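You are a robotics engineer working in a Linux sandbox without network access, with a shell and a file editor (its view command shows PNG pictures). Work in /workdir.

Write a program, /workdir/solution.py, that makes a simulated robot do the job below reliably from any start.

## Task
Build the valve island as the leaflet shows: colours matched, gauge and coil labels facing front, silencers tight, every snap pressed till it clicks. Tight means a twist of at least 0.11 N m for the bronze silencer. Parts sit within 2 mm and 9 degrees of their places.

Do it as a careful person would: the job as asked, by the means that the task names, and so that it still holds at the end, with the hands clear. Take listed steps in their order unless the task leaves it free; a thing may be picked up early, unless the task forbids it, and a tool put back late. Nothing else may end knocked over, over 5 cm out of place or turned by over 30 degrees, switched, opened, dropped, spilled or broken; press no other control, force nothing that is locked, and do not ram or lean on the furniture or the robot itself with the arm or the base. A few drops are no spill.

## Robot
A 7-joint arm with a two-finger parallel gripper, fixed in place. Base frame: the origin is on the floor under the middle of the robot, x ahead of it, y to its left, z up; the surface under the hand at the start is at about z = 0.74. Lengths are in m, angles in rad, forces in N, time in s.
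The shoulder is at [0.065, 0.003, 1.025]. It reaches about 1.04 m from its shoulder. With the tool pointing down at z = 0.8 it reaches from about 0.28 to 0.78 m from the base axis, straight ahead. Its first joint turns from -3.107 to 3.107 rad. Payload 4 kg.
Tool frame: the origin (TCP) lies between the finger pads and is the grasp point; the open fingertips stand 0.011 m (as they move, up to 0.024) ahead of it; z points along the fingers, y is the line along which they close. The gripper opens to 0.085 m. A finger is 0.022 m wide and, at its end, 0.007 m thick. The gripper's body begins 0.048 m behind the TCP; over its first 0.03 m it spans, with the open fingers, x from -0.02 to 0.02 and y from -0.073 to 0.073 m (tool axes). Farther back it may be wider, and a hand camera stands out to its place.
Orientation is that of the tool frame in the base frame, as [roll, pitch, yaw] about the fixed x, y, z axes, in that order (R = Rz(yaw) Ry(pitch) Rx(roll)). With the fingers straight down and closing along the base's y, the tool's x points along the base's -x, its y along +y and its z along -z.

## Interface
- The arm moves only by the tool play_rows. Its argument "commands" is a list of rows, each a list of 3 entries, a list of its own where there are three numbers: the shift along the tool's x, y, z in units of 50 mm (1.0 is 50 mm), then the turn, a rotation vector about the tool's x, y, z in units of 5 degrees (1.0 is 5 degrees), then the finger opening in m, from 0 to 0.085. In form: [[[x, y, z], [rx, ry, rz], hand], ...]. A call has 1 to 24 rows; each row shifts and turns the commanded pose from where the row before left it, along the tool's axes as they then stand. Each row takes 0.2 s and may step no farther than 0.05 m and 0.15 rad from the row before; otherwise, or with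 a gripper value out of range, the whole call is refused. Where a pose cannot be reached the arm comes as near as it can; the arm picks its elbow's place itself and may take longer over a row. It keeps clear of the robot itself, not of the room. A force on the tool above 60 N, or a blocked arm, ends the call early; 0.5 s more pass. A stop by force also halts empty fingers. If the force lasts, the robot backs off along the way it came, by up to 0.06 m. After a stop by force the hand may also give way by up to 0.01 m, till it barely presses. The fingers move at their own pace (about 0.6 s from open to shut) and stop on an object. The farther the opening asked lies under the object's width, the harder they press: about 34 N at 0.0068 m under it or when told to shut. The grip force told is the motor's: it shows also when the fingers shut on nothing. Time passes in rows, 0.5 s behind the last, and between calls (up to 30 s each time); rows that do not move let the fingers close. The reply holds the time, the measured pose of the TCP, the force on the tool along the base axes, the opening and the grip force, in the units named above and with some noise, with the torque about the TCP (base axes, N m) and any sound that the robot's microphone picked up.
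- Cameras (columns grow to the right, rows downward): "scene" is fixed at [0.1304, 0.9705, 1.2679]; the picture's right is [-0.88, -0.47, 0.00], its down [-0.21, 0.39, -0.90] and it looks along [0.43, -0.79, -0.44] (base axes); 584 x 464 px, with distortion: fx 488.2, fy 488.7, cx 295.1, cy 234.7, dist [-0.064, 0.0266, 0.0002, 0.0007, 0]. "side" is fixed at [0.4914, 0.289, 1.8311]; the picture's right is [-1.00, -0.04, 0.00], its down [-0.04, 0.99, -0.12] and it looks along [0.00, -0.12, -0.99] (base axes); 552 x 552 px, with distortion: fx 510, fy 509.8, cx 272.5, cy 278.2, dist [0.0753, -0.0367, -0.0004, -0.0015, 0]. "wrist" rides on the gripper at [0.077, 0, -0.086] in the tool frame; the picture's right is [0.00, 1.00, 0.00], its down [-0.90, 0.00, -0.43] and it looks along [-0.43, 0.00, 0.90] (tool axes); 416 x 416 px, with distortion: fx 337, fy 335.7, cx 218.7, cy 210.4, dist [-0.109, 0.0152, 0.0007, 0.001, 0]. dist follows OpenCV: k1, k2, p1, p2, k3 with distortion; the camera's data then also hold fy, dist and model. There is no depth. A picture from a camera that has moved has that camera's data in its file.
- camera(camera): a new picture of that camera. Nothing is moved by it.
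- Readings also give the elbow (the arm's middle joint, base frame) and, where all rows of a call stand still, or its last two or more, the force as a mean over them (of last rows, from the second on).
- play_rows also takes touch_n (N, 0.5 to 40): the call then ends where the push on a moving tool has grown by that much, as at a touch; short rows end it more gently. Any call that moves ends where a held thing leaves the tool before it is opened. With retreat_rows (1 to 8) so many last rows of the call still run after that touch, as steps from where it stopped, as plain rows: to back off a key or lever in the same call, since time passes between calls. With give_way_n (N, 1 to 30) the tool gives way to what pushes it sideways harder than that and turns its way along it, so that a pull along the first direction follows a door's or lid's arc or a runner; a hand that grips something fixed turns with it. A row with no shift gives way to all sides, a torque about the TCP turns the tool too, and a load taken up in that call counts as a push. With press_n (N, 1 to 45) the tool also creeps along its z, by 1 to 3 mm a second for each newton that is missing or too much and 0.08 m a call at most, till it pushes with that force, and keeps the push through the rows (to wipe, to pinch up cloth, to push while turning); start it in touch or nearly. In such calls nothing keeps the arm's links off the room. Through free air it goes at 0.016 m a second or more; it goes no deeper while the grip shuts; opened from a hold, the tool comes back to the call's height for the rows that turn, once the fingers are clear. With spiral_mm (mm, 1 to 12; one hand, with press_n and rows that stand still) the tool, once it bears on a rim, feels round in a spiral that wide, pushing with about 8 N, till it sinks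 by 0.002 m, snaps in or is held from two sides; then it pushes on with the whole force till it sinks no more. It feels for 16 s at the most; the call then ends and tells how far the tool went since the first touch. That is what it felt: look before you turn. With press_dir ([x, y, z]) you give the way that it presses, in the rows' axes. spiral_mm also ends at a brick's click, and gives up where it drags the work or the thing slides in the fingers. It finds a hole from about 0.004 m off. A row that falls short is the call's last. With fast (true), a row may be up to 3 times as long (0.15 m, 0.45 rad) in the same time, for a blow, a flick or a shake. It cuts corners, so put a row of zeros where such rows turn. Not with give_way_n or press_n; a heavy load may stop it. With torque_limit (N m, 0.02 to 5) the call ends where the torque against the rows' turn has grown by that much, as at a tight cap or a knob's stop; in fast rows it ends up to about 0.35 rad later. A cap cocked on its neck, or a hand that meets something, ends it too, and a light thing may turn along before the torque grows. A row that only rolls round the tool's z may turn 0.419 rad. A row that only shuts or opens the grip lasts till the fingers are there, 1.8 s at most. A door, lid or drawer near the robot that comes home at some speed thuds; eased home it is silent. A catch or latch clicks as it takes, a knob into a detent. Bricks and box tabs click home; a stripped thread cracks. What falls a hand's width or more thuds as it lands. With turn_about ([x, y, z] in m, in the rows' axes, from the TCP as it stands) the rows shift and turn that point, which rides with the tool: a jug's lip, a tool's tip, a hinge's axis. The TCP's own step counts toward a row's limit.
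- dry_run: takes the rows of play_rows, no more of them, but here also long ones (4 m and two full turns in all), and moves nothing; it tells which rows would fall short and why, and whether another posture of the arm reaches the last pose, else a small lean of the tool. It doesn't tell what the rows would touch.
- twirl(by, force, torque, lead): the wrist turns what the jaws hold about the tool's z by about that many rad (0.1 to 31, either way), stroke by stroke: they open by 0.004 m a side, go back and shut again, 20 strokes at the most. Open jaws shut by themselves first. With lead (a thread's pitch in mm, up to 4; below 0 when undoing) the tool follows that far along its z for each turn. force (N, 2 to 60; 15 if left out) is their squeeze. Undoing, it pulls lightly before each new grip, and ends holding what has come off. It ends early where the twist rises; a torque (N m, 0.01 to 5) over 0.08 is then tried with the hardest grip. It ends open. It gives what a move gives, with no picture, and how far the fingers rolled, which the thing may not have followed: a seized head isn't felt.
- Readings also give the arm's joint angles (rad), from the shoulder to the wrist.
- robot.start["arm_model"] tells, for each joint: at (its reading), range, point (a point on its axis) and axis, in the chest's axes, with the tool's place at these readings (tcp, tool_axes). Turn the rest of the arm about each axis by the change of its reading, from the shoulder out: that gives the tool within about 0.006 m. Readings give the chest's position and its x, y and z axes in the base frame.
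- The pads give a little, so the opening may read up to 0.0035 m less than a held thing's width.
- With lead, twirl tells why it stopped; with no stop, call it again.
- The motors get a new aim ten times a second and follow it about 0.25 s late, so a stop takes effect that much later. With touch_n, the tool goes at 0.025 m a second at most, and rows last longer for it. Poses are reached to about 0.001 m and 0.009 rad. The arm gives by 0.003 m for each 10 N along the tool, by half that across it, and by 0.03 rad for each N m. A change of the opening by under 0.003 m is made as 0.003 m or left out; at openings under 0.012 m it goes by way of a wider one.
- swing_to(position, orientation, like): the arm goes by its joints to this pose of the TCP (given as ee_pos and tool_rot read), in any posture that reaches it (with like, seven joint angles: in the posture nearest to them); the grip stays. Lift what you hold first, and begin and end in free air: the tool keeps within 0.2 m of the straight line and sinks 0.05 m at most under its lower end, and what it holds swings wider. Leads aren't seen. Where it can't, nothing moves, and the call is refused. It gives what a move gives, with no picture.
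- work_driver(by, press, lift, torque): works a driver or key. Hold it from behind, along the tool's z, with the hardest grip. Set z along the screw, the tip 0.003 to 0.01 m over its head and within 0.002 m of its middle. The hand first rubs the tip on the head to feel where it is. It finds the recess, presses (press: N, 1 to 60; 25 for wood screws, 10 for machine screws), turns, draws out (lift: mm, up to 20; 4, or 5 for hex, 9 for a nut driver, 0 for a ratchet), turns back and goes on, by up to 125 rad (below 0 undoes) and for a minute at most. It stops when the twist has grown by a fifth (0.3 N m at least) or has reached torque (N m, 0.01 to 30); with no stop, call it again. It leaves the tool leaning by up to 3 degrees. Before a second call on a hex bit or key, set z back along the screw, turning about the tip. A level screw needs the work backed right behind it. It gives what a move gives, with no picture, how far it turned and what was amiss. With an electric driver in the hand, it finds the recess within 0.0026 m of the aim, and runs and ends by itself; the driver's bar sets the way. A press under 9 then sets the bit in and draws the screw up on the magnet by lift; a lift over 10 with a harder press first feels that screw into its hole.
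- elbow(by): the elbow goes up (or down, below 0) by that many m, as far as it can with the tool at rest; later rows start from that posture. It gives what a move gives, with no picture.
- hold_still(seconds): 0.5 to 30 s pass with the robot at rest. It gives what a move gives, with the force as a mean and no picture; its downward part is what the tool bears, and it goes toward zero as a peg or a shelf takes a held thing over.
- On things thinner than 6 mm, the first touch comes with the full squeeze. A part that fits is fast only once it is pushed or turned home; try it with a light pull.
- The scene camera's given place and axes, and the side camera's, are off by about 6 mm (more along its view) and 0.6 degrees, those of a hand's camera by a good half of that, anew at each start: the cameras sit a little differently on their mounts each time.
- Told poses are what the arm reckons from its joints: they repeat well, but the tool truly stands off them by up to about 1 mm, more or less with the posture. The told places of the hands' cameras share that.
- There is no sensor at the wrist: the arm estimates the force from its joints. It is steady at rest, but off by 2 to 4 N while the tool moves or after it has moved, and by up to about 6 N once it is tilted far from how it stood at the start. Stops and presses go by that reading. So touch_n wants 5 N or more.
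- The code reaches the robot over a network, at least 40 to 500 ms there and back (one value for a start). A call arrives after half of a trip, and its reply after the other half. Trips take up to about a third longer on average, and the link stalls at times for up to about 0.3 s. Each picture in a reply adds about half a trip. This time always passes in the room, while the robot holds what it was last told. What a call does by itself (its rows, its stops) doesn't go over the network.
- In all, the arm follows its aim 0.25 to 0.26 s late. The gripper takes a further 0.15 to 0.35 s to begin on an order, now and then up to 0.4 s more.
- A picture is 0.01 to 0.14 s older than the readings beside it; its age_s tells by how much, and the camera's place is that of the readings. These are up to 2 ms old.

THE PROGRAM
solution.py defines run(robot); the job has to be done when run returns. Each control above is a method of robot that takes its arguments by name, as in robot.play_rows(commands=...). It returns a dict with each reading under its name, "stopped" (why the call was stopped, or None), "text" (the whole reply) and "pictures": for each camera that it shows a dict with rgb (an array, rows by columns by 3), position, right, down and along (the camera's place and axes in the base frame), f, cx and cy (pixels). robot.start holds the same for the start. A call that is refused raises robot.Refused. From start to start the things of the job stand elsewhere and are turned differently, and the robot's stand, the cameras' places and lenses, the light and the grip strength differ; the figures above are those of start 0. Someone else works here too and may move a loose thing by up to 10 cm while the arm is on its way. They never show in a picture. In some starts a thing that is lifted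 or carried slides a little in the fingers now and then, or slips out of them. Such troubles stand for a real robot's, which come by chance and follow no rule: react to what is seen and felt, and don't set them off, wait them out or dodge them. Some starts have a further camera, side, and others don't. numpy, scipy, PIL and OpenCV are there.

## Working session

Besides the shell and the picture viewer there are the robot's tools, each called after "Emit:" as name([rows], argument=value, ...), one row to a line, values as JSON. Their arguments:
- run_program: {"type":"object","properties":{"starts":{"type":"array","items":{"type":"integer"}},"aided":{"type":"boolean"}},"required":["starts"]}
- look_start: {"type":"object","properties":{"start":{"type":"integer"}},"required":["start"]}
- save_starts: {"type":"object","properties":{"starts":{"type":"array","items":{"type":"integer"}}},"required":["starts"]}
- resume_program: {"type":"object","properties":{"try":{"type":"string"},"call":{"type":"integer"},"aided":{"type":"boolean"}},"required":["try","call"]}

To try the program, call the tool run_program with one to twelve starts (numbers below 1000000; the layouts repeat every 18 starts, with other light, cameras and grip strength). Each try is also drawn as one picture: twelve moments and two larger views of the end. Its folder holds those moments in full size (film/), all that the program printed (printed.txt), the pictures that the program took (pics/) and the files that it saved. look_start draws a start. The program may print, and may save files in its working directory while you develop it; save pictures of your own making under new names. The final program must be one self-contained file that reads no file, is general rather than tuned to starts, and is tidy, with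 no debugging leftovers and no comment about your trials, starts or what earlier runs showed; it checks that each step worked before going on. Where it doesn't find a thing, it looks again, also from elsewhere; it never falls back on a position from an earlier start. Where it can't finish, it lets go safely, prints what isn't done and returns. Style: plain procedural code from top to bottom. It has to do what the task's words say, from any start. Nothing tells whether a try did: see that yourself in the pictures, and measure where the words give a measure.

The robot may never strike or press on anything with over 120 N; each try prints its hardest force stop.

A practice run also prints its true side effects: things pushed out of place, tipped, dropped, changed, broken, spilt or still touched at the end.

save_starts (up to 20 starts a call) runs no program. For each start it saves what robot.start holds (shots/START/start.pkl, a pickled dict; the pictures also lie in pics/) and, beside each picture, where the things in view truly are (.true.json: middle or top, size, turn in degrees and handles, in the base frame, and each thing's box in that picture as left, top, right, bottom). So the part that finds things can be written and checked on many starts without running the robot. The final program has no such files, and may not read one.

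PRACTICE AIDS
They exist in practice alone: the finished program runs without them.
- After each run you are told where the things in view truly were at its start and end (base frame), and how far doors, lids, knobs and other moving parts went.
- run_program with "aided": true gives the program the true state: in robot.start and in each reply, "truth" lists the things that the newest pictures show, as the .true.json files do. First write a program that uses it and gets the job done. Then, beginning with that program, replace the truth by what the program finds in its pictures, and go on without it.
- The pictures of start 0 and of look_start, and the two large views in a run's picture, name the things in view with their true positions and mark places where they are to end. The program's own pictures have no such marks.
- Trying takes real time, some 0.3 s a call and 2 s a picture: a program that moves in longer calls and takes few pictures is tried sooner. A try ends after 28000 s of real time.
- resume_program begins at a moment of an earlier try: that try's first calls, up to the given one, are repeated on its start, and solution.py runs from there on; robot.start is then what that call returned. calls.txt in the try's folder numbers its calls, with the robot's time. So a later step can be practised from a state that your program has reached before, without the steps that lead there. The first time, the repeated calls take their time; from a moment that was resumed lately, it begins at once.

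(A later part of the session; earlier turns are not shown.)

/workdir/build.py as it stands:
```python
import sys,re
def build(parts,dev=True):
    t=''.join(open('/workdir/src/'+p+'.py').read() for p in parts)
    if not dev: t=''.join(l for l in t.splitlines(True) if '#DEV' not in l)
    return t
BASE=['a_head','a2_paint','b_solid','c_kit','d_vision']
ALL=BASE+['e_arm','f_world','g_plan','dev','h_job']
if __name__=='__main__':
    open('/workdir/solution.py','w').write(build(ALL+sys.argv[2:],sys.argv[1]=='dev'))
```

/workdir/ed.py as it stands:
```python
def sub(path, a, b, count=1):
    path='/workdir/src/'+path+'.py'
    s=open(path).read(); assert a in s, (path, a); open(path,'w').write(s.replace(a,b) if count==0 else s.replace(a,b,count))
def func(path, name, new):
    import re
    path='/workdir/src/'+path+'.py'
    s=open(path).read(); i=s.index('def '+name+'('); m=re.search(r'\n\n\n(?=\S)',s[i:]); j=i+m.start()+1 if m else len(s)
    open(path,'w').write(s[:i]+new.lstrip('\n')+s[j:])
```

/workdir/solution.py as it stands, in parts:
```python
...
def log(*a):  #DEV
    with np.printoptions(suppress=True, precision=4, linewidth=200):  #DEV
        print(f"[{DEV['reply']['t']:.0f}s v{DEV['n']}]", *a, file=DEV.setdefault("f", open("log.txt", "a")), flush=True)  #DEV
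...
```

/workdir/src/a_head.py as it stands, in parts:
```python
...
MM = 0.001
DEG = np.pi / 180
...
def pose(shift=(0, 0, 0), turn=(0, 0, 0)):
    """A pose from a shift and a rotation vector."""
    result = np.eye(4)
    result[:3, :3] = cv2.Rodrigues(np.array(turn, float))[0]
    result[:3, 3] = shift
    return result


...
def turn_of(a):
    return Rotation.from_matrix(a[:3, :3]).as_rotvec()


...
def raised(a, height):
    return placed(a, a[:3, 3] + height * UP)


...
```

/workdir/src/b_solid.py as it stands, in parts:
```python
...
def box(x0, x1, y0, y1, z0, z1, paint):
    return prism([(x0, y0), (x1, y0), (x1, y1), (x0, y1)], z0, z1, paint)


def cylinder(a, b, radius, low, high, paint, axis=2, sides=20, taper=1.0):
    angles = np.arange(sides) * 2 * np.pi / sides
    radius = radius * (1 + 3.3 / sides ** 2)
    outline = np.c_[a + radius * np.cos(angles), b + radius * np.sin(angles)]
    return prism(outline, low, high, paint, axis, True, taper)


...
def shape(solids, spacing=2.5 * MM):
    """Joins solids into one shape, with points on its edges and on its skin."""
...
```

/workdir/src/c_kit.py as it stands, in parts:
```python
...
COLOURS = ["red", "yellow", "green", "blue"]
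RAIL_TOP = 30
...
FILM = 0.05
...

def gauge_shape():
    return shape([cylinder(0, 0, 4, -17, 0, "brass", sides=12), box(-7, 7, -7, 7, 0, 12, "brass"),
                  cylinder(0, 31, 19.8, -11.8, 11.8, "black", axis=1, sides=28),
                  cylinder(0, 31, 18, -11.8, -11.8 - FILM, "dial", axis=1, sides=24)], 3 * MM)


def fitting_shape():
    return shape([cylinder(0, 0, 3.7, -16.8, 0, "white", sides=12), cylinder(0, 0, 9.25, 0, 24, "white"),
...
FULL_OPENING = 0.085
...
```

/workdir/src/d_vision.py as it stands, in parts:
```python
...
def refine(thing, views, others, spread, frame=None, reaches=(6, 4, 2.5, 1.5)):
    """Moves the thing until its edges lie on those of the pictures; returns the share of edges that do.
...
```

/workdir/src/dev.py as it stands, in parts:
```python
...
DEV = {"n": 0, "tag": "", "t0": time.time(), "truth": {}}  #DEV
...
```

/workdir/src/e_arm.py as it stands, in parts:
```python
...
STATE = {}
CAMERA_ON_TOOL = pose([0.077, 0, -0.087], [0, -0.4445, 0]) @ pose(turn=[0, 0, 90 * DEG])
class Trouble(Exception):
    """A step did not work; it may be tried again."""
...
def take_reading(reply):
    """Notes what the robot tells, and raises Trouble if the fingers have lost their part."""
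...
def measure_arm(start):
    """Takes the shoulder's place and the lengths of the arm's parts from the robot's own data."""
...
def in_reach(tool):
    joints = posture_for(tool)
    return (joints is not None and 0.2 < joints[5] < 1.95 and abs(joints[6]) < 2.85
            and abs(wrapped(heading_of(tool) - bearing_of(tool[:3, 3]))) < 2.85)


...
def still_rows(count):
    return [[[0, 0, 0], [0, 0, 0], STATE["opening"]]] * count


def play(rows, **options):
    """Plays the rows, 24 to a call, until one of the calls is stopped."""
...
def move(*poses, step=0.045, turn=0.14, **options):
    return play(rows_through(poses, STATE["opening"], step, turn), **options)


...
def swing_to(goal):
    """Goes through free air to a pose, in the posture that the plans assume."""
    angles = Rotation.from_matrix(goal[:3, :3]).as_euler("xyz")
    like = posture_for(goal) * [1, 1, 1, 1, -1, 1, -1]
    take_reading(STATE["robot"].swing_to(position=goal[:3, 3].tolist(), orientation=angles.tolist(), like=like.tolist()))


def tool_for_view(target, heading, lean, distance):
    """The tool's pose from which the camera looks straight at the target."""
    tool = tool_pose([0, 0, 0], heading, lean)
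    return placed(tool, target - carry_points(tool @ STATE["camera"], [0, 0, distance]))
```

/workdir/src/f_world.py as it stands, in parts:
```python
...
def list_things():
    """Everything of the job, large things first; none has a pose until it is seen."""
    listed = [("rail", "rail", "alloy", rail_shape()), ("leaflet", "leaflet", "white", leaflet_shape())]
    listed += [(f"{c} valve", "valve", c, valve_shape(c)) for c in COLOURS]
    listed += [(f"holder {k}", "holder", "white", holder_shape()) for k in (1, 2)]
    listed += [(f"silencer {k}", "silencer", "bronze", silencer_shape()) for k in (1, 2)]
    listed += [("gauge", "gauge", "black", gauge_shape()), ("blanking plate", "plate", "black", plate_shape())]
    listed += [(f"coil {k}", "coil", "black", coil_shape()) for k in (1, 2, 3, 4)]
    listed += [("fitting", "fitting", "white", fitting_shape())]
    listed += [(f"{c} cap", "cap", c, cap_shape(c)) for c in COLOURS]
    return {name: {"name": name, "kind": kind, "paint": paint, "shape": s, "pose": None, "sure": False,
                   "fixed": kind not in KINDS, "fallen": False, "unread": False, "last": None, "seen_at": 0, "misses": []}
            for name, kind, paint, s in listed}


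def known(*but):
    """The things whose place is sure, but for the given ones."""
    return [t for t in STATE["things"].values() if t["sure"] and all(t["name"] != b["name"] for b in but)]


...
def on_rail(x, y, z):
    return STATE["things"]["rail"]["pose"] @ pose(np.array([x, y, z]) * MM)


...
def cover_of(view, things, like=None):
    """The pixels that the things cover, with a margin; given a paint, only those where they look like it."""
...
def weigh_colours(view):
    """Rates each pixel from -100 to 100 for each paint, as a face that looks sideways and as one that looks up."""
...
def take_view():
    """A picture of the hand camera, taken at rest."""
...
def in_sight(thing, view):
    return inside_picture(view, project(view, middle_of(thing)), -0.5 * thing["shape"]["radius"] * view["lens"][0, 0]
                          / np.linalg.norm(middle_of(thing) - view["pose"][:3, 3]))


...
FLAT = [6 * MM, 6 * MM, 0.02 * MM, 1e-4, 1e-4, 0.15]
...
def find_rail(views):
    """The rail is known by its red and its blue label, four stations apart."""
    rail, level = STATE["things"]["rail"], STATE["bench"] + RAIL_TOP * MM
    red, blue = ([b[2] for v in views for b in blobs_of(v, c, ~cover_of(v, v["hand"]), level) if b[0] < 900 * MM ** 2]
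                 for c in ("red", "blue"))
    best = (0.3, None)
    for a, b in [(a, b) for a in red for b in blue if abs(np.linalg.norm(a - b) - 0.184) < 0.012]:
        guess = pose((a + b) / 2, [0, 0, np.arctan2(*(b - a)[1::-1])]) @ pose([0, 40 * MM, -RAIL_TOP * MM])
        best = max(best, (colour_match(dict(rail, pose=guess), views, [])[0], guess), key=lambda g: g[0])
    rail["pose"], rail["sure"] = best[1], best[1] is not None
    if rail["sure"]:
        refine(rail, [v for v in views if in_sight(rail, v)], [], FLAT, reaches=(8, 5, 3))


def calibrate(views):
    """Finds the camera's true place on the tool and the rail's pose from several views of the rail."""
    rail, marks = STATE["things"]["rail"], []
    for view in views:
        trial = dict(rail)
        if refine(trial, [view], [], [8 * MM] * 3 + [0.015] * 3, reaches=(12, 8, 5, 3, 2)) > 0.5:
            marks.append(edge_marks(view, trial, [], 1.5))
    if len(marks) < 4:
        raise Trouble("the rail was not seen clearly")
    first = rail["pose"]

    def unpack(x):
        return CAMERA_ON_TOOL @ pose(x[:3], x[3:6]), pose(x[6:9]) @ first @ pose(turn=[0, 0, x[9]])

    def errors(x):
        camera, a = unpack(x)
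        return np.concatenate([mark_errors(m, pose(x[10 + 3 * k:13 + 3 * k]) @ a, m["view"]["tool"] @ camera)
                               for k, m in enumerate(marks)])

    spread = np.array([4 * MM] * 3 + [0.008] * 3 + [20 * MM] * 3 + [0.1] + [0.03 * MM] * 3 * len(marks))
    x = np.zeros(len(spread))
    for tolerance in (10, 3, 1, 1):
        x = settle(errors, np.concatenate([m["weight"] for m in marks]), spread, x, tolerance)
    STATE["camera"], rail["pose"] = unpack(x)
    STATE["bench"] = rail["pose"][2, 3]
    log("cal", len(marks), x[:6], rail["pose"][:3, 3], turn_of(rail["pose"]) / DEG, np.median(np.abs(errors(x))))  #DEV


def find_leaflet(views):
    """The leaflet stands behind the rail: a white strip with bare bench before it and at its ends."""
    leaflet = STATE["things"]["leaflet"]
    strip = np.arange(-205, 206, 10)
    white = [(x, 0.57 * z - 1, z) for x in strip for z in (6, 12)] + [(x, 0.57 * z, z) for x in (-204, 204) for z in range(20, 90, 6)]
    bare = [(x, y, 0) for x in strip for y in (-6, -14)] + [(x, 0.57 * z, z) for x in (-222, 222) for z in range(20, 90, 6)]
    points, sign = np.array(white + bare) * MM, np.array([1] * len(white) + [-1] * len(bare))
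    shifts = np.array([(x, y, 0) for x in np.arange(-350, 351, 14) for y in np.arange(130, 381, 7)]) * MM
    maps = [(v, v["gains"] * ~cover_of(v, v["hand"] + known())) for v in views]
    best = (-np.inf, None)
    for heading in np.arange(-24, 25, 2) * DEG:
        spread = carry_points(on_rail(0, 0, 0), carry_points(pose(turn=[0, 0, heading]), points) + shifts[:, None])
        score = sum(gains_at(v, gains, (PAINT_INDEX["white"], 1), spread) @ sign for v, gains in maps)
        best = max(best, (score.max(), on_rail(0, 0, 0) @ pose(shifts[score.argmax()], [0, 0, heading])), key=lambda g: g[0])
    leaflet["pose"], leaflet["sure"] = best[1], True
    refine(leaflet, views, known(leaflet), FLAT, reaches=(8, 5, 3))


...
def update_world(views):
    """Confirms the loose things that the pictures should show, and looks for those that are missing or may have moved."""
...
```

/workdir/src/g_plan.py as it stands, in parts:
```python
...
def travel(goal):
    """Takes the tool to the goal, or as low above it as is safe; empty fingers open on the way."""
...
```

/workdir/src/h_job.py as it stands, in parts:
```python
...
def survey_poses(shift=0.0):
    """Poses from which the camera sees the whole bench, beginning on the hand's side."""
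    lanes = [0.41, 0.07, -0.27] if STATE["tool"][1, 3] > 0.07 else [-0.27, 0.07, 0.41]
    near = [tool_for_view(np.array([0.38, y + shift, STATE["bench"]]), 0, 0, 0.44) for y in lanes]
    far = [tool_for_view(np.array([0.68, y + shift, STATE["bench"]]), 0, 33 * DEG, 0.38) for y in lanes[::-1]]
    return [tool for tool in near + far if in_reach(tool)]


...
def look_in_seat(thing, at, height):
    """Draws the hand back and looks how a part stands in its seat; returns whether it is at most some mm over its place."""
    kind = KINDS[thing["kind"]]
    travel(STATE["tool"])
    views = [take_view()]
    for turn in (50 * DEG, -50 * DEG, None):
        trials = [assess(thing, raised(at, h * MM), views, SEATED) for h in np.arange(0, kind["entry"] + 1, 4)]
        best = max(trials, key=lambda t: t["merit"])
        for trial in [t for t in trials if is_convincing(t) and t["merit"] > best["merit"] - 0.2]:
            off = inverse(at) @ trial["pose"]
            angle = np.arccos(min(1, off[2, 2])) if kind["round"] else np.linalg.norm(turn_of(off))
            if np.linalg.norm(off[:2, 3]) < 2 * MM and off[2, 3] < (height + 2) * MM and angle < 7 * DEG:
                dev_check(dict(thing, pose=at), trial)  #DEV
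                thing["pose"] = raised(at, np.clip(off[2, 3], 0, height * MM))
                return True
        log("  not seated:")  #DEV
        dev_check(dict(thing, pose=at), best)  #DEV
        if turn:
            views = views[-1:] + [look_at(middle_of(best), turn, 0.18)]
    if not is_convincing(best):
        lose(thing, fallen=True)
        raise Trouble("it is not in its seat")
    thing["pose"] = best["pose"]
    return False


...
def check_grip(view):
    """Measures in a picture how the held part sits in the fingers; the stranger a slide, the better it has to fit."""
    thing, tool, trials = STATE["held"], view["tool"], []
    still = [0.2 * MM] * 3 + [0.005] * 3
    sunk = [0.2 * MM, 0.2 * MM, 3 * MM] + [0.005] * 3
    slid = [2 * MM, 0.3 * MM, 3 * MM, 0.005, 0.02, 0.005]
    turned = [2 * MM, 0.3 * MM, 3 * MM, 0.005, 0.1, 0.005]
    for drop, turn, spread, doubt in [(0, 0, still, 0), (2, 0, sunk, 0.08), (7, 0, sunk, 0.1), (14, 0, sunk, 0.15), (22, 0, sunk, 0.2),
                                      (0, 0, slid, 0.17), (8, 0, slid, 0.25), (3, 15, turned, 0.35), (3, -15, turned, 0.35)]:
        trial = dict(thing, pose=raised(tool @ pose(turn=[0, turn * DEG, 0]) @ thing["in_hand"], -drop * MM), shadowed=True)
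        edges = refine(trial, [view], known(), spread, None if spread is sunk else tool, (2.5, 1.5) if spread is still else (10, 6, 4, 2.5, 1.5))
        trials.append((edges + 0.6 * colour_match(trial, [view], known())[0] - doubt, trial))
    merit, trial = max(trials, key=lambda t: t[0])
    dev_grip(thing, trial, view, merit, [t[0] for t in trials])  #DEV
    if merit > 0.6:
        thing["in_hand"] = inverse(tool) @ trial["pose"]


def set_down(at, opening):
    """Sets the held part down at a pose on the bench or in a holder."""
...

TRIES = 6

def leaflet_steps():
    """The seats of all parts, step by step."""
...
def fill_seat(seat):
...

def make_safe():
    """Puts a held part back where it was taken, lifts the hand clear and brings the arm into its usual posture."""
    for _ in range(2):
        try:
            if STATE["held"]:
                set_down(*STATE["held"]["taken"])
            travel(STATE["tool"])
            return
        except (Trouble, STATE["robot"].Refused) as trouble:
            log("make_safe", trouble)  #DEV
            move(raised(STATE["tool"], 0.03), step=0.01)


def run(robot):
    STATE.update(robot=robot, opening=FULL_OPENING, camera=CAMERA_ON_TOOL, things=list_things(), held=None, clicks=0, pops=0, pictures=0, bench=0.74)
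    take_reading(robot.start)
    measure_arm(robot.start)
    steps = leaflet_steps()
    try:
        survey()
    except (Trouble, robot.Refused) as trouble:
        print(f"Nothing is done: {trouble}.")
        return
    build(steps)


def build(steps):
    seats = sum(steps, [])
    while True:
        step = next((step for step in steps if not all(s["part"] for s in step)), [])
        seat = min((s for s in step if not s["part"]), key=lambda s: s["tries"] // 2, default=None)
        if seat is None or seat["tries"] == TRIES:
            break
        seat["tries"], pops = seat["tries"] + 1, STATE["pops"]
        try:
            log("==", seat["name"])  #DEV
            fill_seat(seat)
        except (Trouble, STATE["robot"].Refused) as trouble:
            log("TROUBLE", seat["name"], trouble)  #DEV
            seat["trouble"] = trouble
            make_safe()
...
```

```bash
cd /workdir && python - <<'E'
from ed import *
func('c_kit','gauge_shape','''
def gauge_shape():
    return shape([cylinder(0, 0, 4, -17, 0, "brass", sides=12), box(-7, 7, -7, 7, 0, 12, "brass"),
                  cylinder(0, 30.9, 19.7, -12, 11.2, "black", axis=1, sides=28),
                  cylinder(0, 30.9, 19.7, 11.2, 11.8, "black", axis=1, sides=28, taper=0.97),
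                  cylinder(0, 30.9, 18, -12, -12 - FILM, "dial", axis=1, sides=24)], 3 * MM)
''')
sub('h_job','(0, 0, slid, 0.17)','(0, 0, slid, 0.22)')
E
python build.py dev
```

```text
(no output)
```

Emit:
run_program(starts=[54,57,59,66,68,70,71], aided=true)

```text
start 54: the program ran to its end; ended at 1138 s after 524 calls; force stops 0; side effects: none; picture: runs/016_start54/film.png
truly, at the start (base frame, m): black solenoid coil middle [0.391, 0.455, 0.754], turned -109.0 degrees; black solenoid coil middle [0.444, 0.389, 0.754], turned -49.0 degrees; black solenoid coil middle [0.481, -0.001, 0.754], turned -113.0 degrees; black solenoid coil middle [0.444, -0.078, 0.754], turned -105.0 degrees; red clamp valve middle [0.642, 0.539, 0.769], turned -82.0 degrees; red coil cap middle [0.459, 0.339, 0.747], turned -64.0 degrees; yellow clamp valve middle [0.626, 0.482, 0.769], turned -76.0 degrees; yellow coil cap middle [0.696, 0.156, 0.747], turned 97.0 degrees; green clamp valve middle [0.62, 0.028, 0.769], turned -81.0 degrees; green coil cap middle [0.505, 0.124, 0.747], turned -114.0 degrees; blue clamp valve middle [0.619, -0.047, 0.769], turned -85.0 degrees; blue coil cap middle [0.42, 0.086, 0.747], turned 138.0 degrees; black blanking plate middle [0.644, -0.137, 0.748], turned 174.0 degrees; bronze silencer middle [0.715, 0.48, 0.78], turned -90.0 degrees; bronze silencer middle [0.715, 0.42, 0.78], turned -90.0 degrees; pressure gauge middle [0.715, 0.02, 0.781], turned -90.0 degrees
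truly, at the end (base frame, m): black solenoid coil middle [0.566, 0.296, 0.808], turned -90.0 degrees; black solenoid coil middle [0.566, 0.342, 0.808], turned -90.0 degrees; black solenoid coil middle [0.566, 0.25, 0.808], turned -90.0 degrees; black solenoid coil middle [0.566, 0.158, 0.808], turned -90.0 degrees; red clamp valve middle [0.585, 0.342, 0.8], turned -90.0 degrees; red coil cap middle [0.571, 0.342, 0.829], turned -69.0 degrees; yellow clamp valve middle [0.585, 0.296, 0.8], turned -90.0 degrees; yellow coil cap middle [0.571, 0.296, 0.829], turned 96.0 degrees; green clamp valve middle [0.585, 0.25, 0.8], turned -90.0 degrees; green coil cap middle [0.571, 0.25, 0.829], turned -100.0 degrees; blue clamp valve middle [0.585, 0.158, 0.8], turned -90.0 degrees; blue coil cap middle [0.571, 0.158, 0.829], turned 138.0 degrees; black blanking plate middle [0.585, 0.204, 0.779], turned -90.0 degrees; bronze silencer middle [0.563, 0.396, 0.787], turned -128.0 degrees; bronze silencer middle [0.609, 0.396, 0.787], turned -89.0 degrees; pressure gauge middle [0.607, 0.104, 0.787], turned -90.0 degrees
The valve island is built.

start 57: the program ran to its end; ended at 1020 s after 521 calls; force stops 0; side effects: none; picture: runs/016_start57/film.png
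truly, at the start (base frame, m): black solenoid coil middle [0.439, 0.508, 0.754], turned -87.0 degrees; black solenoid coil middle [0.39, 0.408, 0.754], turned -108.0 degrees; black solenoid coil middle [0.424, 0.026, 0.754], turned -110.0 degrees; black solenoid coil middle [0.516, -0.096, 0.754], turned -82.0 degrees; red clamp valve middle [0.582, 0.591, 0.769], turned -94.0 degrees; red coil cap middle [0.418, -0.045, 0.747], turned -148.0 degrees; yellow clamp valve middle [0.623, 0.479, 0.769], turned -105.0 degrees; yellow coil cap middle [0.498, 0.16, 0.747], turned 48.0 degrees; green clamp valve middle [0.621, 0.002, 0.769], turned -95.0 degrees; green coil cap middle [0.709, -0.099, 0.747], turned 46.0 degrees; blue clamp valve middle [0.607, -0.092, 0.769], turned -80.0 degrees; blue coil cap middle [0.686, 0.187, 0.747], turned -155.0 degrees; black blanking plate middle [0.511, -0.163, 0.748], turned 21.0 degrees; bronze silencer middle [0.715, 0.48, 0.78], turned -90.0 degrees; bronze silencer middle [0.715, 0.42, 0.78], turned -90.0 degrees; pressure gauge middle [0.715, 0.02, 0.781], turned -90.0 degrees
truly, at the end (base frame, m): black solenoid coil middle [0.567, 0.296, 0.808], turned -90.0 degrees; black solenoid coil middle [0.566, 0.342, 0.808], turned -90.0 degrees; black solenoid coil middle [0.566, 0.25, 0.808], turned -90.0 degrees; black solenoid coil middle [0.566, 0.158, 0.808], turned -90.0 degrees; red clamp valve middle [0.585, 0.342, 0.8], turned -90.0 degrees; red coil cap middle [0.571, 0.342, 0.829], turned -105.0 degrees; yellow clamp valve middle [0.585, 0.296, 0.8], turned -90.0 degrees; yellow coil cap middle [0.571, 0.296, 0.829], turned 61.0 degrees; green clamp valve middle [0.585, 0.25, 0.8], turned -90.0 degrees;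 green coil cap middle [0.571, 0.25, 0.829], turned 91.0 degrees; blue clamp valve middle [0.585, 0.158, 0.8], turned -90.0 degrees; blue coil cap middle [0.571, 0.158, 0.829], turned -155.0 degrees; black blanking plate middle [0.585, 0.204, 0.779], turned -90.0 degrees; bronze silencer middle [0.563, 0.396, 0.787], turned -129.0 degrees; bronze silencer middle [0.609, 0.396, 0.787], turned -87.0 degrees; pressure gauge middle [0.607, 0.104, 0.787], turned -90.0 degrees
The valve island is built.

start 59: the program ran to its end; ended at 1040 s after 541 calls; force stops 0; side effects: none; picture: runs/016_start59/film.png
truly, at the start (base frame, m): black solenoid coil middle [0.521, 0.419, 0.754], turned -51.0 degrees; black solenoid coil middle [0.459, 0.21, 0.754], turned -87.0 degrees; black solenoid coil middle [0.397, -0.103, 0.754], turned -125.0 degrees; black solenoid coil middle [0.512, -0.211, 0.754], turned -73.0 degrees; red clamp valve middle [0.638, 0.417, 0.754], turned -40.0 degrees; red coil cap middle [0.494, 0.269, 0.747], turned 160.0 degrees; yellow clamp valve middle [0.62, 0.335, 0.769], turned -91.0 degrees; yellow coil cap middle [0.447, 0.346, 0.747], turned -6.0 degrees; green clamp valve middle [0.616, -0.144, 0.769], turned -115.0 degrees; green coil cap middle [0.665, 0.29, 0.747], turned 98.0 degrees; blue clamp valve middle [0.604, -0.202, 0.769], turned -90.0 degrees; blue coil cap middle [0.707, 0.141, 0.747], turned 99.0 degrees; black blanking plate middle [0.598, -0.39, 0.748], turned 128.0 degrees; bronze silencer middle [0.715, 0.33, 0.78], turned -90.0 degrees; bronze silencer middle [0.715, 0.27, 0.78], turned -90.0 degrees; pressure gauge middle [0.715, -0.13, 0.781], turned -90.0 degrees
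truly, at the end (base frame, m): black solenoid coil middle [0.566, 0.146, 0.808], turned -90.0 degrees; black solenoid coil middle [0.566, 0.192, 0.808], turned -90.0 degrees; black solenoid coil middle [0.566, 0.1, 0.808], turned -90.0 degrees; black solenoid coil middle [0.566, 0.008, 0.808], turned -90.0 degrees; red clamp valve middle [0.585, 0.192, 0.8], turned -90.0 degrees; red coil cap middle [0.571, 0.192, 0.829], turned 145.0 degrees; yellow clamp valve middle [0.585, 0.146, 0.8], turned -90.0 degrees; yellow coil cap middle [0.571, 0.146, 0.829], turned -38.0 degrees; green clamp valve middle [0.585, 0.1, 0.8], turned -90.0 degrees; green coil cap middle [0.571, 0.1, 0.829], turned 84.0 degrees; blue clamp valve middle [0.585, 0.008, 0.8], turned -90.0 degrees; blue coil cap middle [0.571, 0.008, 0.829], turned 82.0 degrees; black blanking plate middle [0.585, 0.054, 0.779], turned -90.0 degrees; bronze silencer middle [0.563, 0.246, 0.787], turned -58.0 degrees; bronze silencer middle [0.609, 0.246, 0.787], turned -77.0 degrees; pressure gauge middle [0.607, -0.046, 0.787], turned -90.0 degrees
The valve island is built.

start 66: the program ran to its end; ended at 1118 s after 571 calls; force stops 0; side effects: none; picture: runs/016_start66/film.png
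truly, at the start (base frame, m): black solenoid coil middle [0.476, 0.412, 0.754], turned -81.0 degrees; black solenoid coil middle [0.533, 0.442, 0.754], turned -75.0 degrees; black solenoid coil middle [0.442, -0.011, 0.754], turned -60.0 degrees; black solenoid coil middle [0.581, -0.081, 0.754], turned -64.0 degrees; red clamp valve middle [0.724, 0.516, 0.754], turned -145.0 degrees; red coil cap middle [0.485, 0.094, 0.747], turned -31.0 degrees; yellow clamp valve middle [0.646, 0.432, 0.769], turned -85.0 degrees; yellow coil cap middle [0.623, 0.486, 0.747], turned -53.0 degrees; green clamp valve middle [0.675, -0.041, 0.769], turned -90.0 degrees; green coil cap middle [0.45, 0.251, 0.747], turned -154.0 degrees; blue clamp valve middle [0.698, -0.136, 0.754], turned -156.0 degrees; blue coil cap middle [0.516, 0.247, 0.747], turned 54.0 degrees; black blanking plate middle [0.411, 0.177, 0.748], turned 141.0 degrees; bronze silencer middle [0.765, 0.43, 0.78], turned -90.0 degrees; bronze silencer middle [0.765, 0.37, 0.78], turned -90.0 degrees; pressure gauge middle [0.765, -0.03, 0.781], turned -90.0 degrees
truly, at the end (base frame, m): black solenoid coil middle [0.616, 0.246, 0.808], turned -90.0 degrees; black solenoid coil middle [0.616, 0.292, 0.808], turned -89.0 degrees; black solenoid coil middle [0.616, 0.2, 0.808], turned -90.0 degrees; black solenoid coil middle [0.616, 0.107, 0.808], turned -90.0 degrees; red clamp valve middle [0.635, 0.292, 0.8], turned -90.0 degrees; red coil cap middle [0.621, 0.292, 0.829], turned -24.0 degrees; yellow clamp valve middle [0.635, 0.246, 0.8], turned -90.0 degrees; yellow coil cap middle [0.621, 0.246, 0.829], turned -69.0 degrees; green clamp valve middle [0.635, 0.2, 0.8], turned -90.0 degrees; green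 coil cap middle [0.621, 0.2, 0.829], turned -170.0 degrees; blue clamp valve middle [0.635, 0.108, 0.8], turned -89.0 degrees; blue coil cap middle [0.621, 0.108, 0.829], turned 42.0 degrees; black blanking plate middle [0.635, 0.154, 0.779], turned -90.0 degrees; bronze silencer middle [0.613, 0.346, 0.787], turned -116.0 degrees; bronze silencer middle [0.659, 0.346, 0.787], turned -79.0 degrees; pressure gauge middle [0.657, 0.054, 0.787], turned -90.0 degrees
The valve island is built.

start 68: the program ran to its end; ended at 996 s after 525 calls; force stops 0; side effects: none; picture: runs/016_start68/film.png
truly, at the start (base frame, m): black solenoid coil middle [0.478, 0.148, 0.754], turned -54.0 degrees; black solenoid coil middle [0.601, 0.213, 0.754], turned -108.0 degrees; black solenoid coil middle [0.521, -0.294, 0.754], turned -90.0 degrees; black solenoid coil middle [0.535, -0.376, 0.754], turned -114.0 degrees; red clamp valve middle [0.792, 0.255, 0.769], turned -123.0 degrees; red coil cap middle [0.756, -0.029, 0.747], turned 60.0 degrees; yellow clamp valve middle [0.678, 0.166, 0.769], turned -130.0 degrees; yellow coil cap middle [0.537, 0.29, 0.747], turned -174.0 degrees; green clamp valve middle [0.66, -0.278, 0.769], turned -82.0 degrees; green coil cap middle [0.371, -0.25, 0.747], turned -78.0 degrees; blue clamp valve middle [0.708, -0.395, 0.754], turned 5.0 degrees; blue coil cap middle [0.483, -0.019, 0.747], turned -142.0 degrees; black blanking plate middle [0.546, -0.112, 0.748], turned -119.0 degrees; bronze silencer middle [0.765, 0.18, 0.78], turned -90.0 degrees; bronze silencer middle [0.765, 0.12, 0.78], turned -90.0 degrees; pressure gauge middle [0.765, -0.28, 0.781], turned -90.0 degrees
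truly, at the end (base frame, m): black solenoid coil middle [0.616, -0.004, 0.808], turned -90.0 degrees; black solenoid coil middle [0.616, 0.042, 0.808], turned -90.0 degrees; black solenoid coil middle [0.616, -0.05, 0.808], turned -90.0 degrees; black solenoid coil middle [0.616, -0.142, 0.808], turned -90.0 degrees; red clamp valve middle [0.635, 0.042, 0.8], turned -90.0 degrees; red coil cap middle [0.621, 0.042, 0.829], turned 60.0 degrees; yellow clamp valve middle [0.635, -0.004, 0.8], turned -90.0 degrees; yellow coil cap middle [0.621, -0.004, 0.829], turned 157.0 degrees; green clamp valve middle [0.635, -0.05, 0.8], turned -90.0 degrees; green coil cap middle [0.621, -0.05, 0.829], turned -33.0 degrees; blue clamp valve middle [0.635, -0.142, 0.8], turned -90.0 degrees; blue coil cap middle [0.621, -0.142, 0.829], turned -160.0 degrees; black blanking plate middle [0.635, -0.096, 0.779], turned -90.0 degrees; bronze silencer middle [0.613, 0.096, 0.787], turned -116.0 degrees; bronze silencer middle [0.659, 0.096, 0.787], turned -87.0 degrees; pressure gauge middle [0.657, -0.196, 0.787], turned -90.0 degrees
The valve island is built.

start 70: the program ran to its end; ended at 1303 s after 578 calls; force stops 0; side effects: none; picture: runs/016_start70/film.png
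truly, at the start (base frame, m): black solenoid coil middle [0.451, 0.523, 0.754], turned 2.0 degrees; black solenoid coil middle [0.382, 0.35, 0.754], turned -121.0 degrees; black solenoid coil middle [0.409, -0.005, 0.754], turned -99.0 degrees; black solenoid coil middle [0.531, -0.057, 0.754], turned -122.0 degrees; red clamp valve middle [0.72, 0.527, 0.769], turned -85.0 degrees; red coil cap middle [0.409, 0.476, 0.747], turned 143.0 degrees; yellow clamp valve middle [0.6, 0.439, 0.769], turned -96.0 degrees; yellow coil cap middle [0.642, 0.578, 0.747], turned 101.0 degrees; green clamp valve middle [0.612, -0.027, 0.754], turned 101.0 degrees; green coil cap middle [0.488, 0.191, 0.747], turned -129.0 degrees; blue clamp valve middle [0.613, -0.129, 0.754], turned 7.0 degrees; blue coil cap middle [0.398, 0.301, 0.747], turned -119.0 degrees; black blanking plate middle [0.3, -0.053, 0.748], turned -131.0 degrees; bronze silencer middle [0.715, 0.43, 0.78], turned -90.0 degrees; bronze silencer middle [0.715, 0.37, 0.78], turned -90.0 degrees; pressure gauge middle [0.715, -0.03, 0.781], turned -90.0 degrees
truly, at the end (base frame, m): black solenoid coil middle [0.566, 0.108, 0.808], turned -90.0 degrees; black solenoid coil middle [0.566, 0.292, 0.808], turned -90.0 degrees; black solenoid coil middle [0.566, 0.246, 0.808], turned -90.0 degrees; black solenoid coil middle [0.566, 0.2, 0.808], turned -90.0 degrees; red clamp valve middle [0.585, 0.292, 0.8], turned -90.0 degrees; red coil cap middle [0.571, 0.292, 0.829], turned 126.0 degrees; yellow clamp valve middle [0.585, 0.246, 0.8], turned -90.0 degrees; yellow coil cap middle [0.571, 0.246, 0.829], turned 100.0 degrees; green clamp valve middle [0.585, 0.2, 0.8], turned -90.0 degrees; green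 coil cap middle [0.571, 0.2, 0.829], turned -143.0 degrees; blue clamp valve middle [0.585, 0.108, 0.8], turned -90.0 degrees; blue coil cap middle [0.571, 0.108, 0.829], turned -149.0 degrees; black blanking plate middle [0.585, 0.154, 0.779], turned -90.0 degrees; bronze silencer middle [0.563, 0.346, 0.787], turned -57.0 degrees; bronze silencer middle [0.609, 0.346, 0.787], turned -92.0 degrees; pressure gauge middle [0.607, 0.054, 0.787], turned -90.0 degrees
The valve island is built.

start 71: the program ran to its end; ended at 1093 s after 581 calls; force stops 0; side effects: none; picture: runs/016_start71/film.png
truly, at the start (base frame, m): black solenoid coil middle [0.439, 0.492, 0.754], turned -117.0 degrees; black solenoid coil middle [0.387, 0.381, 0.754], turned -97.0 degrees; black solenoid coil middle [0.488, -0.053, 0.754], turned -123.0 degrees; black solenoid coil middle [0.487, 0.004, 0.754], turned -165.0 degrees; red clamp valve middle [0.597, 0.536, 0.769], turned -99.0 degrees; red coil cap middle [0.673, 0.178, 0.747], turned 159.0 degrees; yellow clamp valve middle [0.631, 0.458, 0.754], turned 73.0 degrees; yellow coil cap middle [0.667, 0.276, 0.747], turned 107.0 degrees; green clamp valve middle [0.633, -0.029, 0.769], turned -90.0 degrees; green coil cap middle [0.307, 0.306, 0.747], turned 66.0 degrees; blue clamp valve middle [0.641, -0.11, 0.769], turned -120.0 degrees; blue coil cap middle [0.382, 0.208, 0.747], turned 39.0 degrees; black blanking plate middle [0.657, 0.061, 0.748], turned -167.0 degrees; bronze silencer middle [0.715, 0.43, 0.78], turned -90.0 degrees; bronze silencer middle [0.715, 0.37, 0.78], turned -90.0 degrees; pressure gauge middle [0.715, -0.03, 0.781], turned -90.0 degrees
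truly, at the end (base frame, m): black solenoid coil middle [0.566, 0.108, 0.808], turned -90.0 degrees; black solenoid coil middle [0.566, 0.292, 0.808], turned -90.0 degrees; black solenoid coil middle [0.566, 0.2, 0.808], turned -90.0 degrees; black solenoid coil middle [0.566, 0.246, 0.808], turned -90.0 degrees; red clamp valve middle [0.585, 0.292, 0.8], turned -90.0 degrees; red coil cap middle [0.571, 0.292, 0.829], turned 174.0 degrees; yellow clamp valve middle [0.585, 0.246, 0.8], turned -90.0 degrees; yellow coil cap middle [0.571, 0.246, 0.829], turned 109.0 degrees; green clamp valve middle [0.585, 0.2, 0.8], turned -90.0 degrees; green coil cap middle [0.571, 0.2, 0.829], turned 37.0 degrees; blue clamp valve middle [0.585, 0.108, 0.8], turned -90.0 degrees; blue coil cap middle [0.571, 0.108, 0.829], turned 25.0 degrees; black blanking plate middle [0.585, 0.154, 0.779], turned -90.0 degrees; bronze silencer middle [0.563, 0.346, 0.787], turned -67.0 degrees; bronze silencer middle [0.609, 0.346, 0.787], turned -92.0 degrees; pressure gauge middle [0.607, 0.054, 0.787], turned -90.0 degrees
The valve island is built.
```

```bash
cd /workdir && cp solution.py /workdir/good_016.py && cat > ev.sh <<'E'
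#!/bin/bash
for d in /workdir/runs/$1_*; do echo "--- $(basename $d): snaps $(grep -c 'snap' $d/log.txt) tight $(grep -c 'torque asked' $d/log.txt)"; grep -A1 "not seated" $d/log.txt | grep check | cut -c1-150; grep "TROUBLE\|spiral\|lost\|detour\|pull\|pop\|thud\|crack\|make_safe\|cost 10[0-9]\|fingertips" $d/log.txt | cut -c1-${W:-170}; done
E
chmod +x ev.sh; ./ev.sh 016
```

```text
--- 016_start54: snaps 11 tight 2
[978s v58]   plan fitting [0.6467 0.3353 0.7499] cost 102.1 w18 tip [-1. -7.  6.] h0 l0 o58 -> (array([0.44, 0.29, 0.75]), array([0., 1., 0.])) h8 l0 o58
[987s v59]   plan fitting [0.6468 0.3352 0.7499] cost 101.9 w18 tip [-1. -7.  6.] h-0 l0 o58 -> (array([0.44, 0.29, 0.75]), array([0., 1., 0.])) h8 l0 o58
[1026s v61]   lost fitting [0.4349 0.2934 0.7496] e/c/s 0.12 -0.31 1.00
[1090s v64]     fingertips [-0.   0.1  0.1] F [-2. -4.  7.] w 0.0 25.7  
--- 016_start57: snaps 11 tight 2
[952s v61]     spiral [-0.2  2.2  4.8] F [-1. -0.  2.] w 18.7 32.5 {'the tool went since the first touch': [-0.001, 0.0023, -0.012]} stop
[974s v62]     fingertips [ 0.2  0.6 -0.6] F [-2. -2.  6.] w 0.0 24.2  
--- 016_start59: snaps 11 tight 2
[994s v64]     fingertips [-0.8 -0.1 -0.8] F [1. 0. 7.] w 0.0 22.8  
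--- 016_start66: snaps 11 tight 2
[94s v13] TROUBLE blanking plate it slipped out of the fingers
[185s v20]   detour
[235s v23]   detour
[347s v31]   detour
[848s v62]   detour
[1034s v67]   detour
[1075s v69]     fingertips [ 0.4  1.2 -0. ] F [-1.  0.  8.] w 0.0 23.4  
--- 016_start68: snaps 11 tight 2
[957s v63]     fingertips [ 0.8 -0.3 -0.2] F [-1. -0.  8.] w 0.0 31.0  
--- 016_start70: snaps 11 tight 2
[696s v50]   check e/c/s 0.79 1.04 1.00 [0.3 0.3 2.7] [-0.1  0.5 -0. ]
[558s v40] TROUBLE coil on the blue valve the fingers did not shut on it
[566s v41]   lost coil 1 [0.4512 0.5232 0.7537] e/c/s 0.00 -0.96 1.00
[1252s v70]     fingertips [0.3 0.6 0.8] F [-1. -1.  7.] w 0.0 22.6  
--- 016_start71: snaps 11 tight 2
[502s v44] TROUBLE yellow cap the fingers did not shut on it
[510s v45]   lost yellow cap [0.6664 0.2765 0.7473] e/c/s 0.00 -1.03 1.00
[1052s v70]     fingertips [-0.2  0.1 -0.3] F [-1. -1.  7.] w 0.0 26.7  
```

```bash
cd /workdir && grep -B6 -A8 "TROUBLE" runs/016_start66/log.txt | cut -c1-200; python - <<'E'
from ed import *
H='h_job';F='f_world'
func(H,'survey','''
def look_over_rail(distance):
    """Close pictures of the rail from different sides."""
    front, views = turn_of(on_rail(0, 0, 0))[2] + 90 * DEG, []
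    for x, heading, lean in [(-100, 70, 0), (-100, -10, 25), (0, 0, 0), (100, 10, 25), (100, -70, 0)]:
        tools = [tool_for_view(on_rail(k * x, 0, RAIL_TOP)[:3, 3], front + heading * DEG, lean * DEG, distance)
                 for k in (1, 0.5, 0, -0.5)]
        travel(next((t for t in tools if in_reach(t)), tools[-1]))
        views.append(take_view())
    return views


def survey():
    """Finds the rail, measures the camera's place by it, and finds everything else."""
    rail, views, close = STATE["things"]["rail"], [], []
    swing_to(survey_poses()[0])
    for shift, distance in [(0, 0.2), (0.12, 0.24), (-0.12, 0.22)]:
        for tool in survey_poses(shift):
            travel(tool)
            views.append(take_view())
        if find_rail(views):
            find_leaflet(views)
            close += look_over_rail(distance)
            if calibrate(close):
                break
    else:
        raise Trouble("the rail was not found")
    for view in views + close:
        view["pose"] = view["tool"] @ STATE["camera"]
        weigh_colours(view)
    refine(STATE["things"]["leaflet"], views, [rail], FLAT)
    update_world(views + close)
''')
sub(F,'''        refine(rail, [v for v in views if in_sight(rail, v)], [], FLAT, reaches=(8, 5, 3))
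''','''        refine(rail, [v for v in views if in_sight(rail, v)], [], FLAT, reaches=(8, 5, 3))
    return rail["sure"]
''')
sub(F,'"""The rail is known by its red and its blue label, four stations apart."""','"""The rail is known by its red and its blue label, four stations apart; returns whether it was found."""')
sub(F,'''from several views of the rail."""''','''from views of the rail; returns whether they suffice."""''')
sub(F,'''        raise Trouble("the rail was not seen clearly")
''','''        return False
''')
sub(F,'''np.median(np.abs(errors(x))))  #DEV
''','''np.median(np.abs(errors(x))))  #DEV
    return True
''')
sub(F,'''v["gains"] * ~cover_of(v, v["hand"] + known())) for v in views]''','''v["gains"] * ~cover_of(v, v["hand"] + known(leaflet))) for v in views]''')
s=open('/workdir/src/h_job.py').read()
s=s[:s.index('def make_safe')]+'''def make_safe():
    """Puts a held part back where it was taken, and lifts the hand clear."""
    for _ in range(3):
        try:
            if STATE["held"]:
                set_down(*STATE["held"]["taken"])
            travel(STATE["tool"])
            return
        except (Trouble, STATE["robot"].Refused) as trouble:
            print(f"While getting clear: {trouble}.")
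            log("make_safe", trouble)  #DEV


def build_island(steps):
    """Fills the seats step by step; a step that cannot be finished ends the work."""
    seats = sum(steps, [])
    while True:
        step = next((step for step in steps if not all(s["part"] for s in step)), [])
        seat = min((s for s in step if not s["part"]), key=lambda s: s["tries"] // 2, default=None)
        if seat is None or seat["tries"] == TRIES:
            return
        seat["tries"], pops = seat["tries"] + 1, STATE["pops"]
        try:
            log("==", seat["name"])  #DEV
            fill_seat(seat)
        except (Trouble, STATE["robot"].Refused) as trouble:
            log("TROUBLE", seat["name"], trouble)  #DEV
            print(f"{seat['name'].capitalize()}: {trouble}.")
            make_safe()
        for below in [s for s in seats if s["part"] is seat["on"] and STATE["pops"] > pops]:
            print(f"{below['name'].capitalize()}: it came loose.")
            below["part"]["fixed"], below["part"] = False, None


def run(robot):
    STATE.update(robot=robot, opening=FULL_OPENING, camera=CAMERA_ON_TOOL, bench=NOMINAL_BENCH, things=list_things(),
                 held=None, clicks=0, pops=0, pictures=0)
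    take_reading(robot.start)
    measure_arm(robot.start)
    steps = leaflet_steps()
    try:
        survey()
        build_island(steps)
        travel(raised(STATE["tool"], 0.08))
    except (Trouble, robot.Refused) as trouble:
        print(f"Stopped: {trouble}.")
        make_safe()
    undone = [seat["name"] for seat in sum(steps, []) if not seat["part"]]
    print(f"Not done: {', '.join(undone)}." if undone else "The valve island is built.")
    log("END", undone)  #DEV
'''
s=s.replace('TRIES = 6','NOMINAL_BENCH, TRIES = 0.74, 6')
open('/workdir/src/h_job.py','w').write(s)
E
cat > src/x_drop.py <<'E'


_travel, _take_hold = travel, take_hold
def take_hold(thing, plan):
    _take_hold(thing, plan)
    if "rng" not in DEV:
        DEV["rng"] = np.random.default_rng(int(STATE["robot"].start["pictures"]["wrist"]["rgb"].sum()))
        r = DEV["rng"]
        DEV["drops"] = [f"{r.choice(COLOURS)} valve", f"coil {r.integers(1, 5)}", f"{r.choice(COLOURS)} cap", f"silencer {r.integers(1, 3)}", "gauge", "fitting", "blanking plate"]
        DEV["drops"] = [d for d, p in zip(DEV["drops"], DROP_P) if r.random() < p]
        log("DROPS", DEV["drops"])
    if thing["name"] in DEV["drops"]:
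        r = DEV["rng"]; DEV["drops"].remove(thing["name"])
        up = raised(STATE["tool"], r.uniform(0.045, 0.08))
        move(up, step=0.01)
        move(up @ pose(turn=r.normal(0, 0.2, 3)))
        log("DROP", thing["name"])
        o = STATE["opening"]; STATE["opening"] = min(0.085, STATE["width"] + 0.012); play(still_rows(3)); STATE["opening"] = o; play(still_rows(4))
DROP_P = [0.5, 0.6, 0.5, 0.5, 0.5, 0.5, 0.3]
E
python build.py dev x_drop; python -c "import solution"
```

```text
[80s v12]   label 0.9 [0.37 0.79]
[80s v12]   plan blanking plate [0.4109 0.1773 0.7484] cost 1.2 w64 tip [0. 0. 3.] h-39 l-0 o76 -> home h90 l-0 o76
[86s v13]   plan blanking plate [0.4112 0.1771 0.7484] cost 0.9 w64 tip [0. 0. 3.] h-39 l0 o76 -> home h90 l-0 o76
[91s v13]     down [-0.4  0.1 -0.4] F [-0.  0. -0.] w 76.4 0.0  
[93s v13]     shut [-0.2  0.5 -0.6] F [ 0.  0. -1.] w 64.0 31.0  
[94s v13]    .  stopped in row 1: the held thing left the tool; the commanded pose is now the measured one w 0.0544 [0.4108, 0.1777, 0.7857]
[94s v13] TROUBLE blanking plate it slipped out of the fingers
[98s v13] == blanking plate
[103s v14]   found blanking plate [0.4099 0.1731 0.7484] up [0. 0. 1.] yaw -43 e/c/s 0.96 0.88 1.00
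[103s v14]   plan blanking plate [0.4099 0.1731 0.7484] cost 4.1 w28 tip [ 0. -0.  3.] h47 l0 o40 -> (array([0.36, 0.38, 0.74]), array([0., 0., 1.])) h45 l-0 o40
[108s v15]   label 0.91 [0.38 0.78]
[108s v15]   plan blanking plate [0.4097 0.173  0.7484] cost 1.2 w64 tip [0. 0. 3.] h-43 l0 o76 -> home h90 l-0 o76
[114s v16]   plan blanking plate [0.4097 0.1728 0.7484] cost 0.9 w64 tip [0. 0. 3.] h-43 l0 o76 -> home h90 l-0 o76
[119s v16]     down [ 0.2  0.  -0.6] F [-1.  0. -0.] w 76.0 0.0  
[121s v16]     shut [ 0.2  0.  -0.5] F [-1.  0. -0.] w 64.0 31.0  
```

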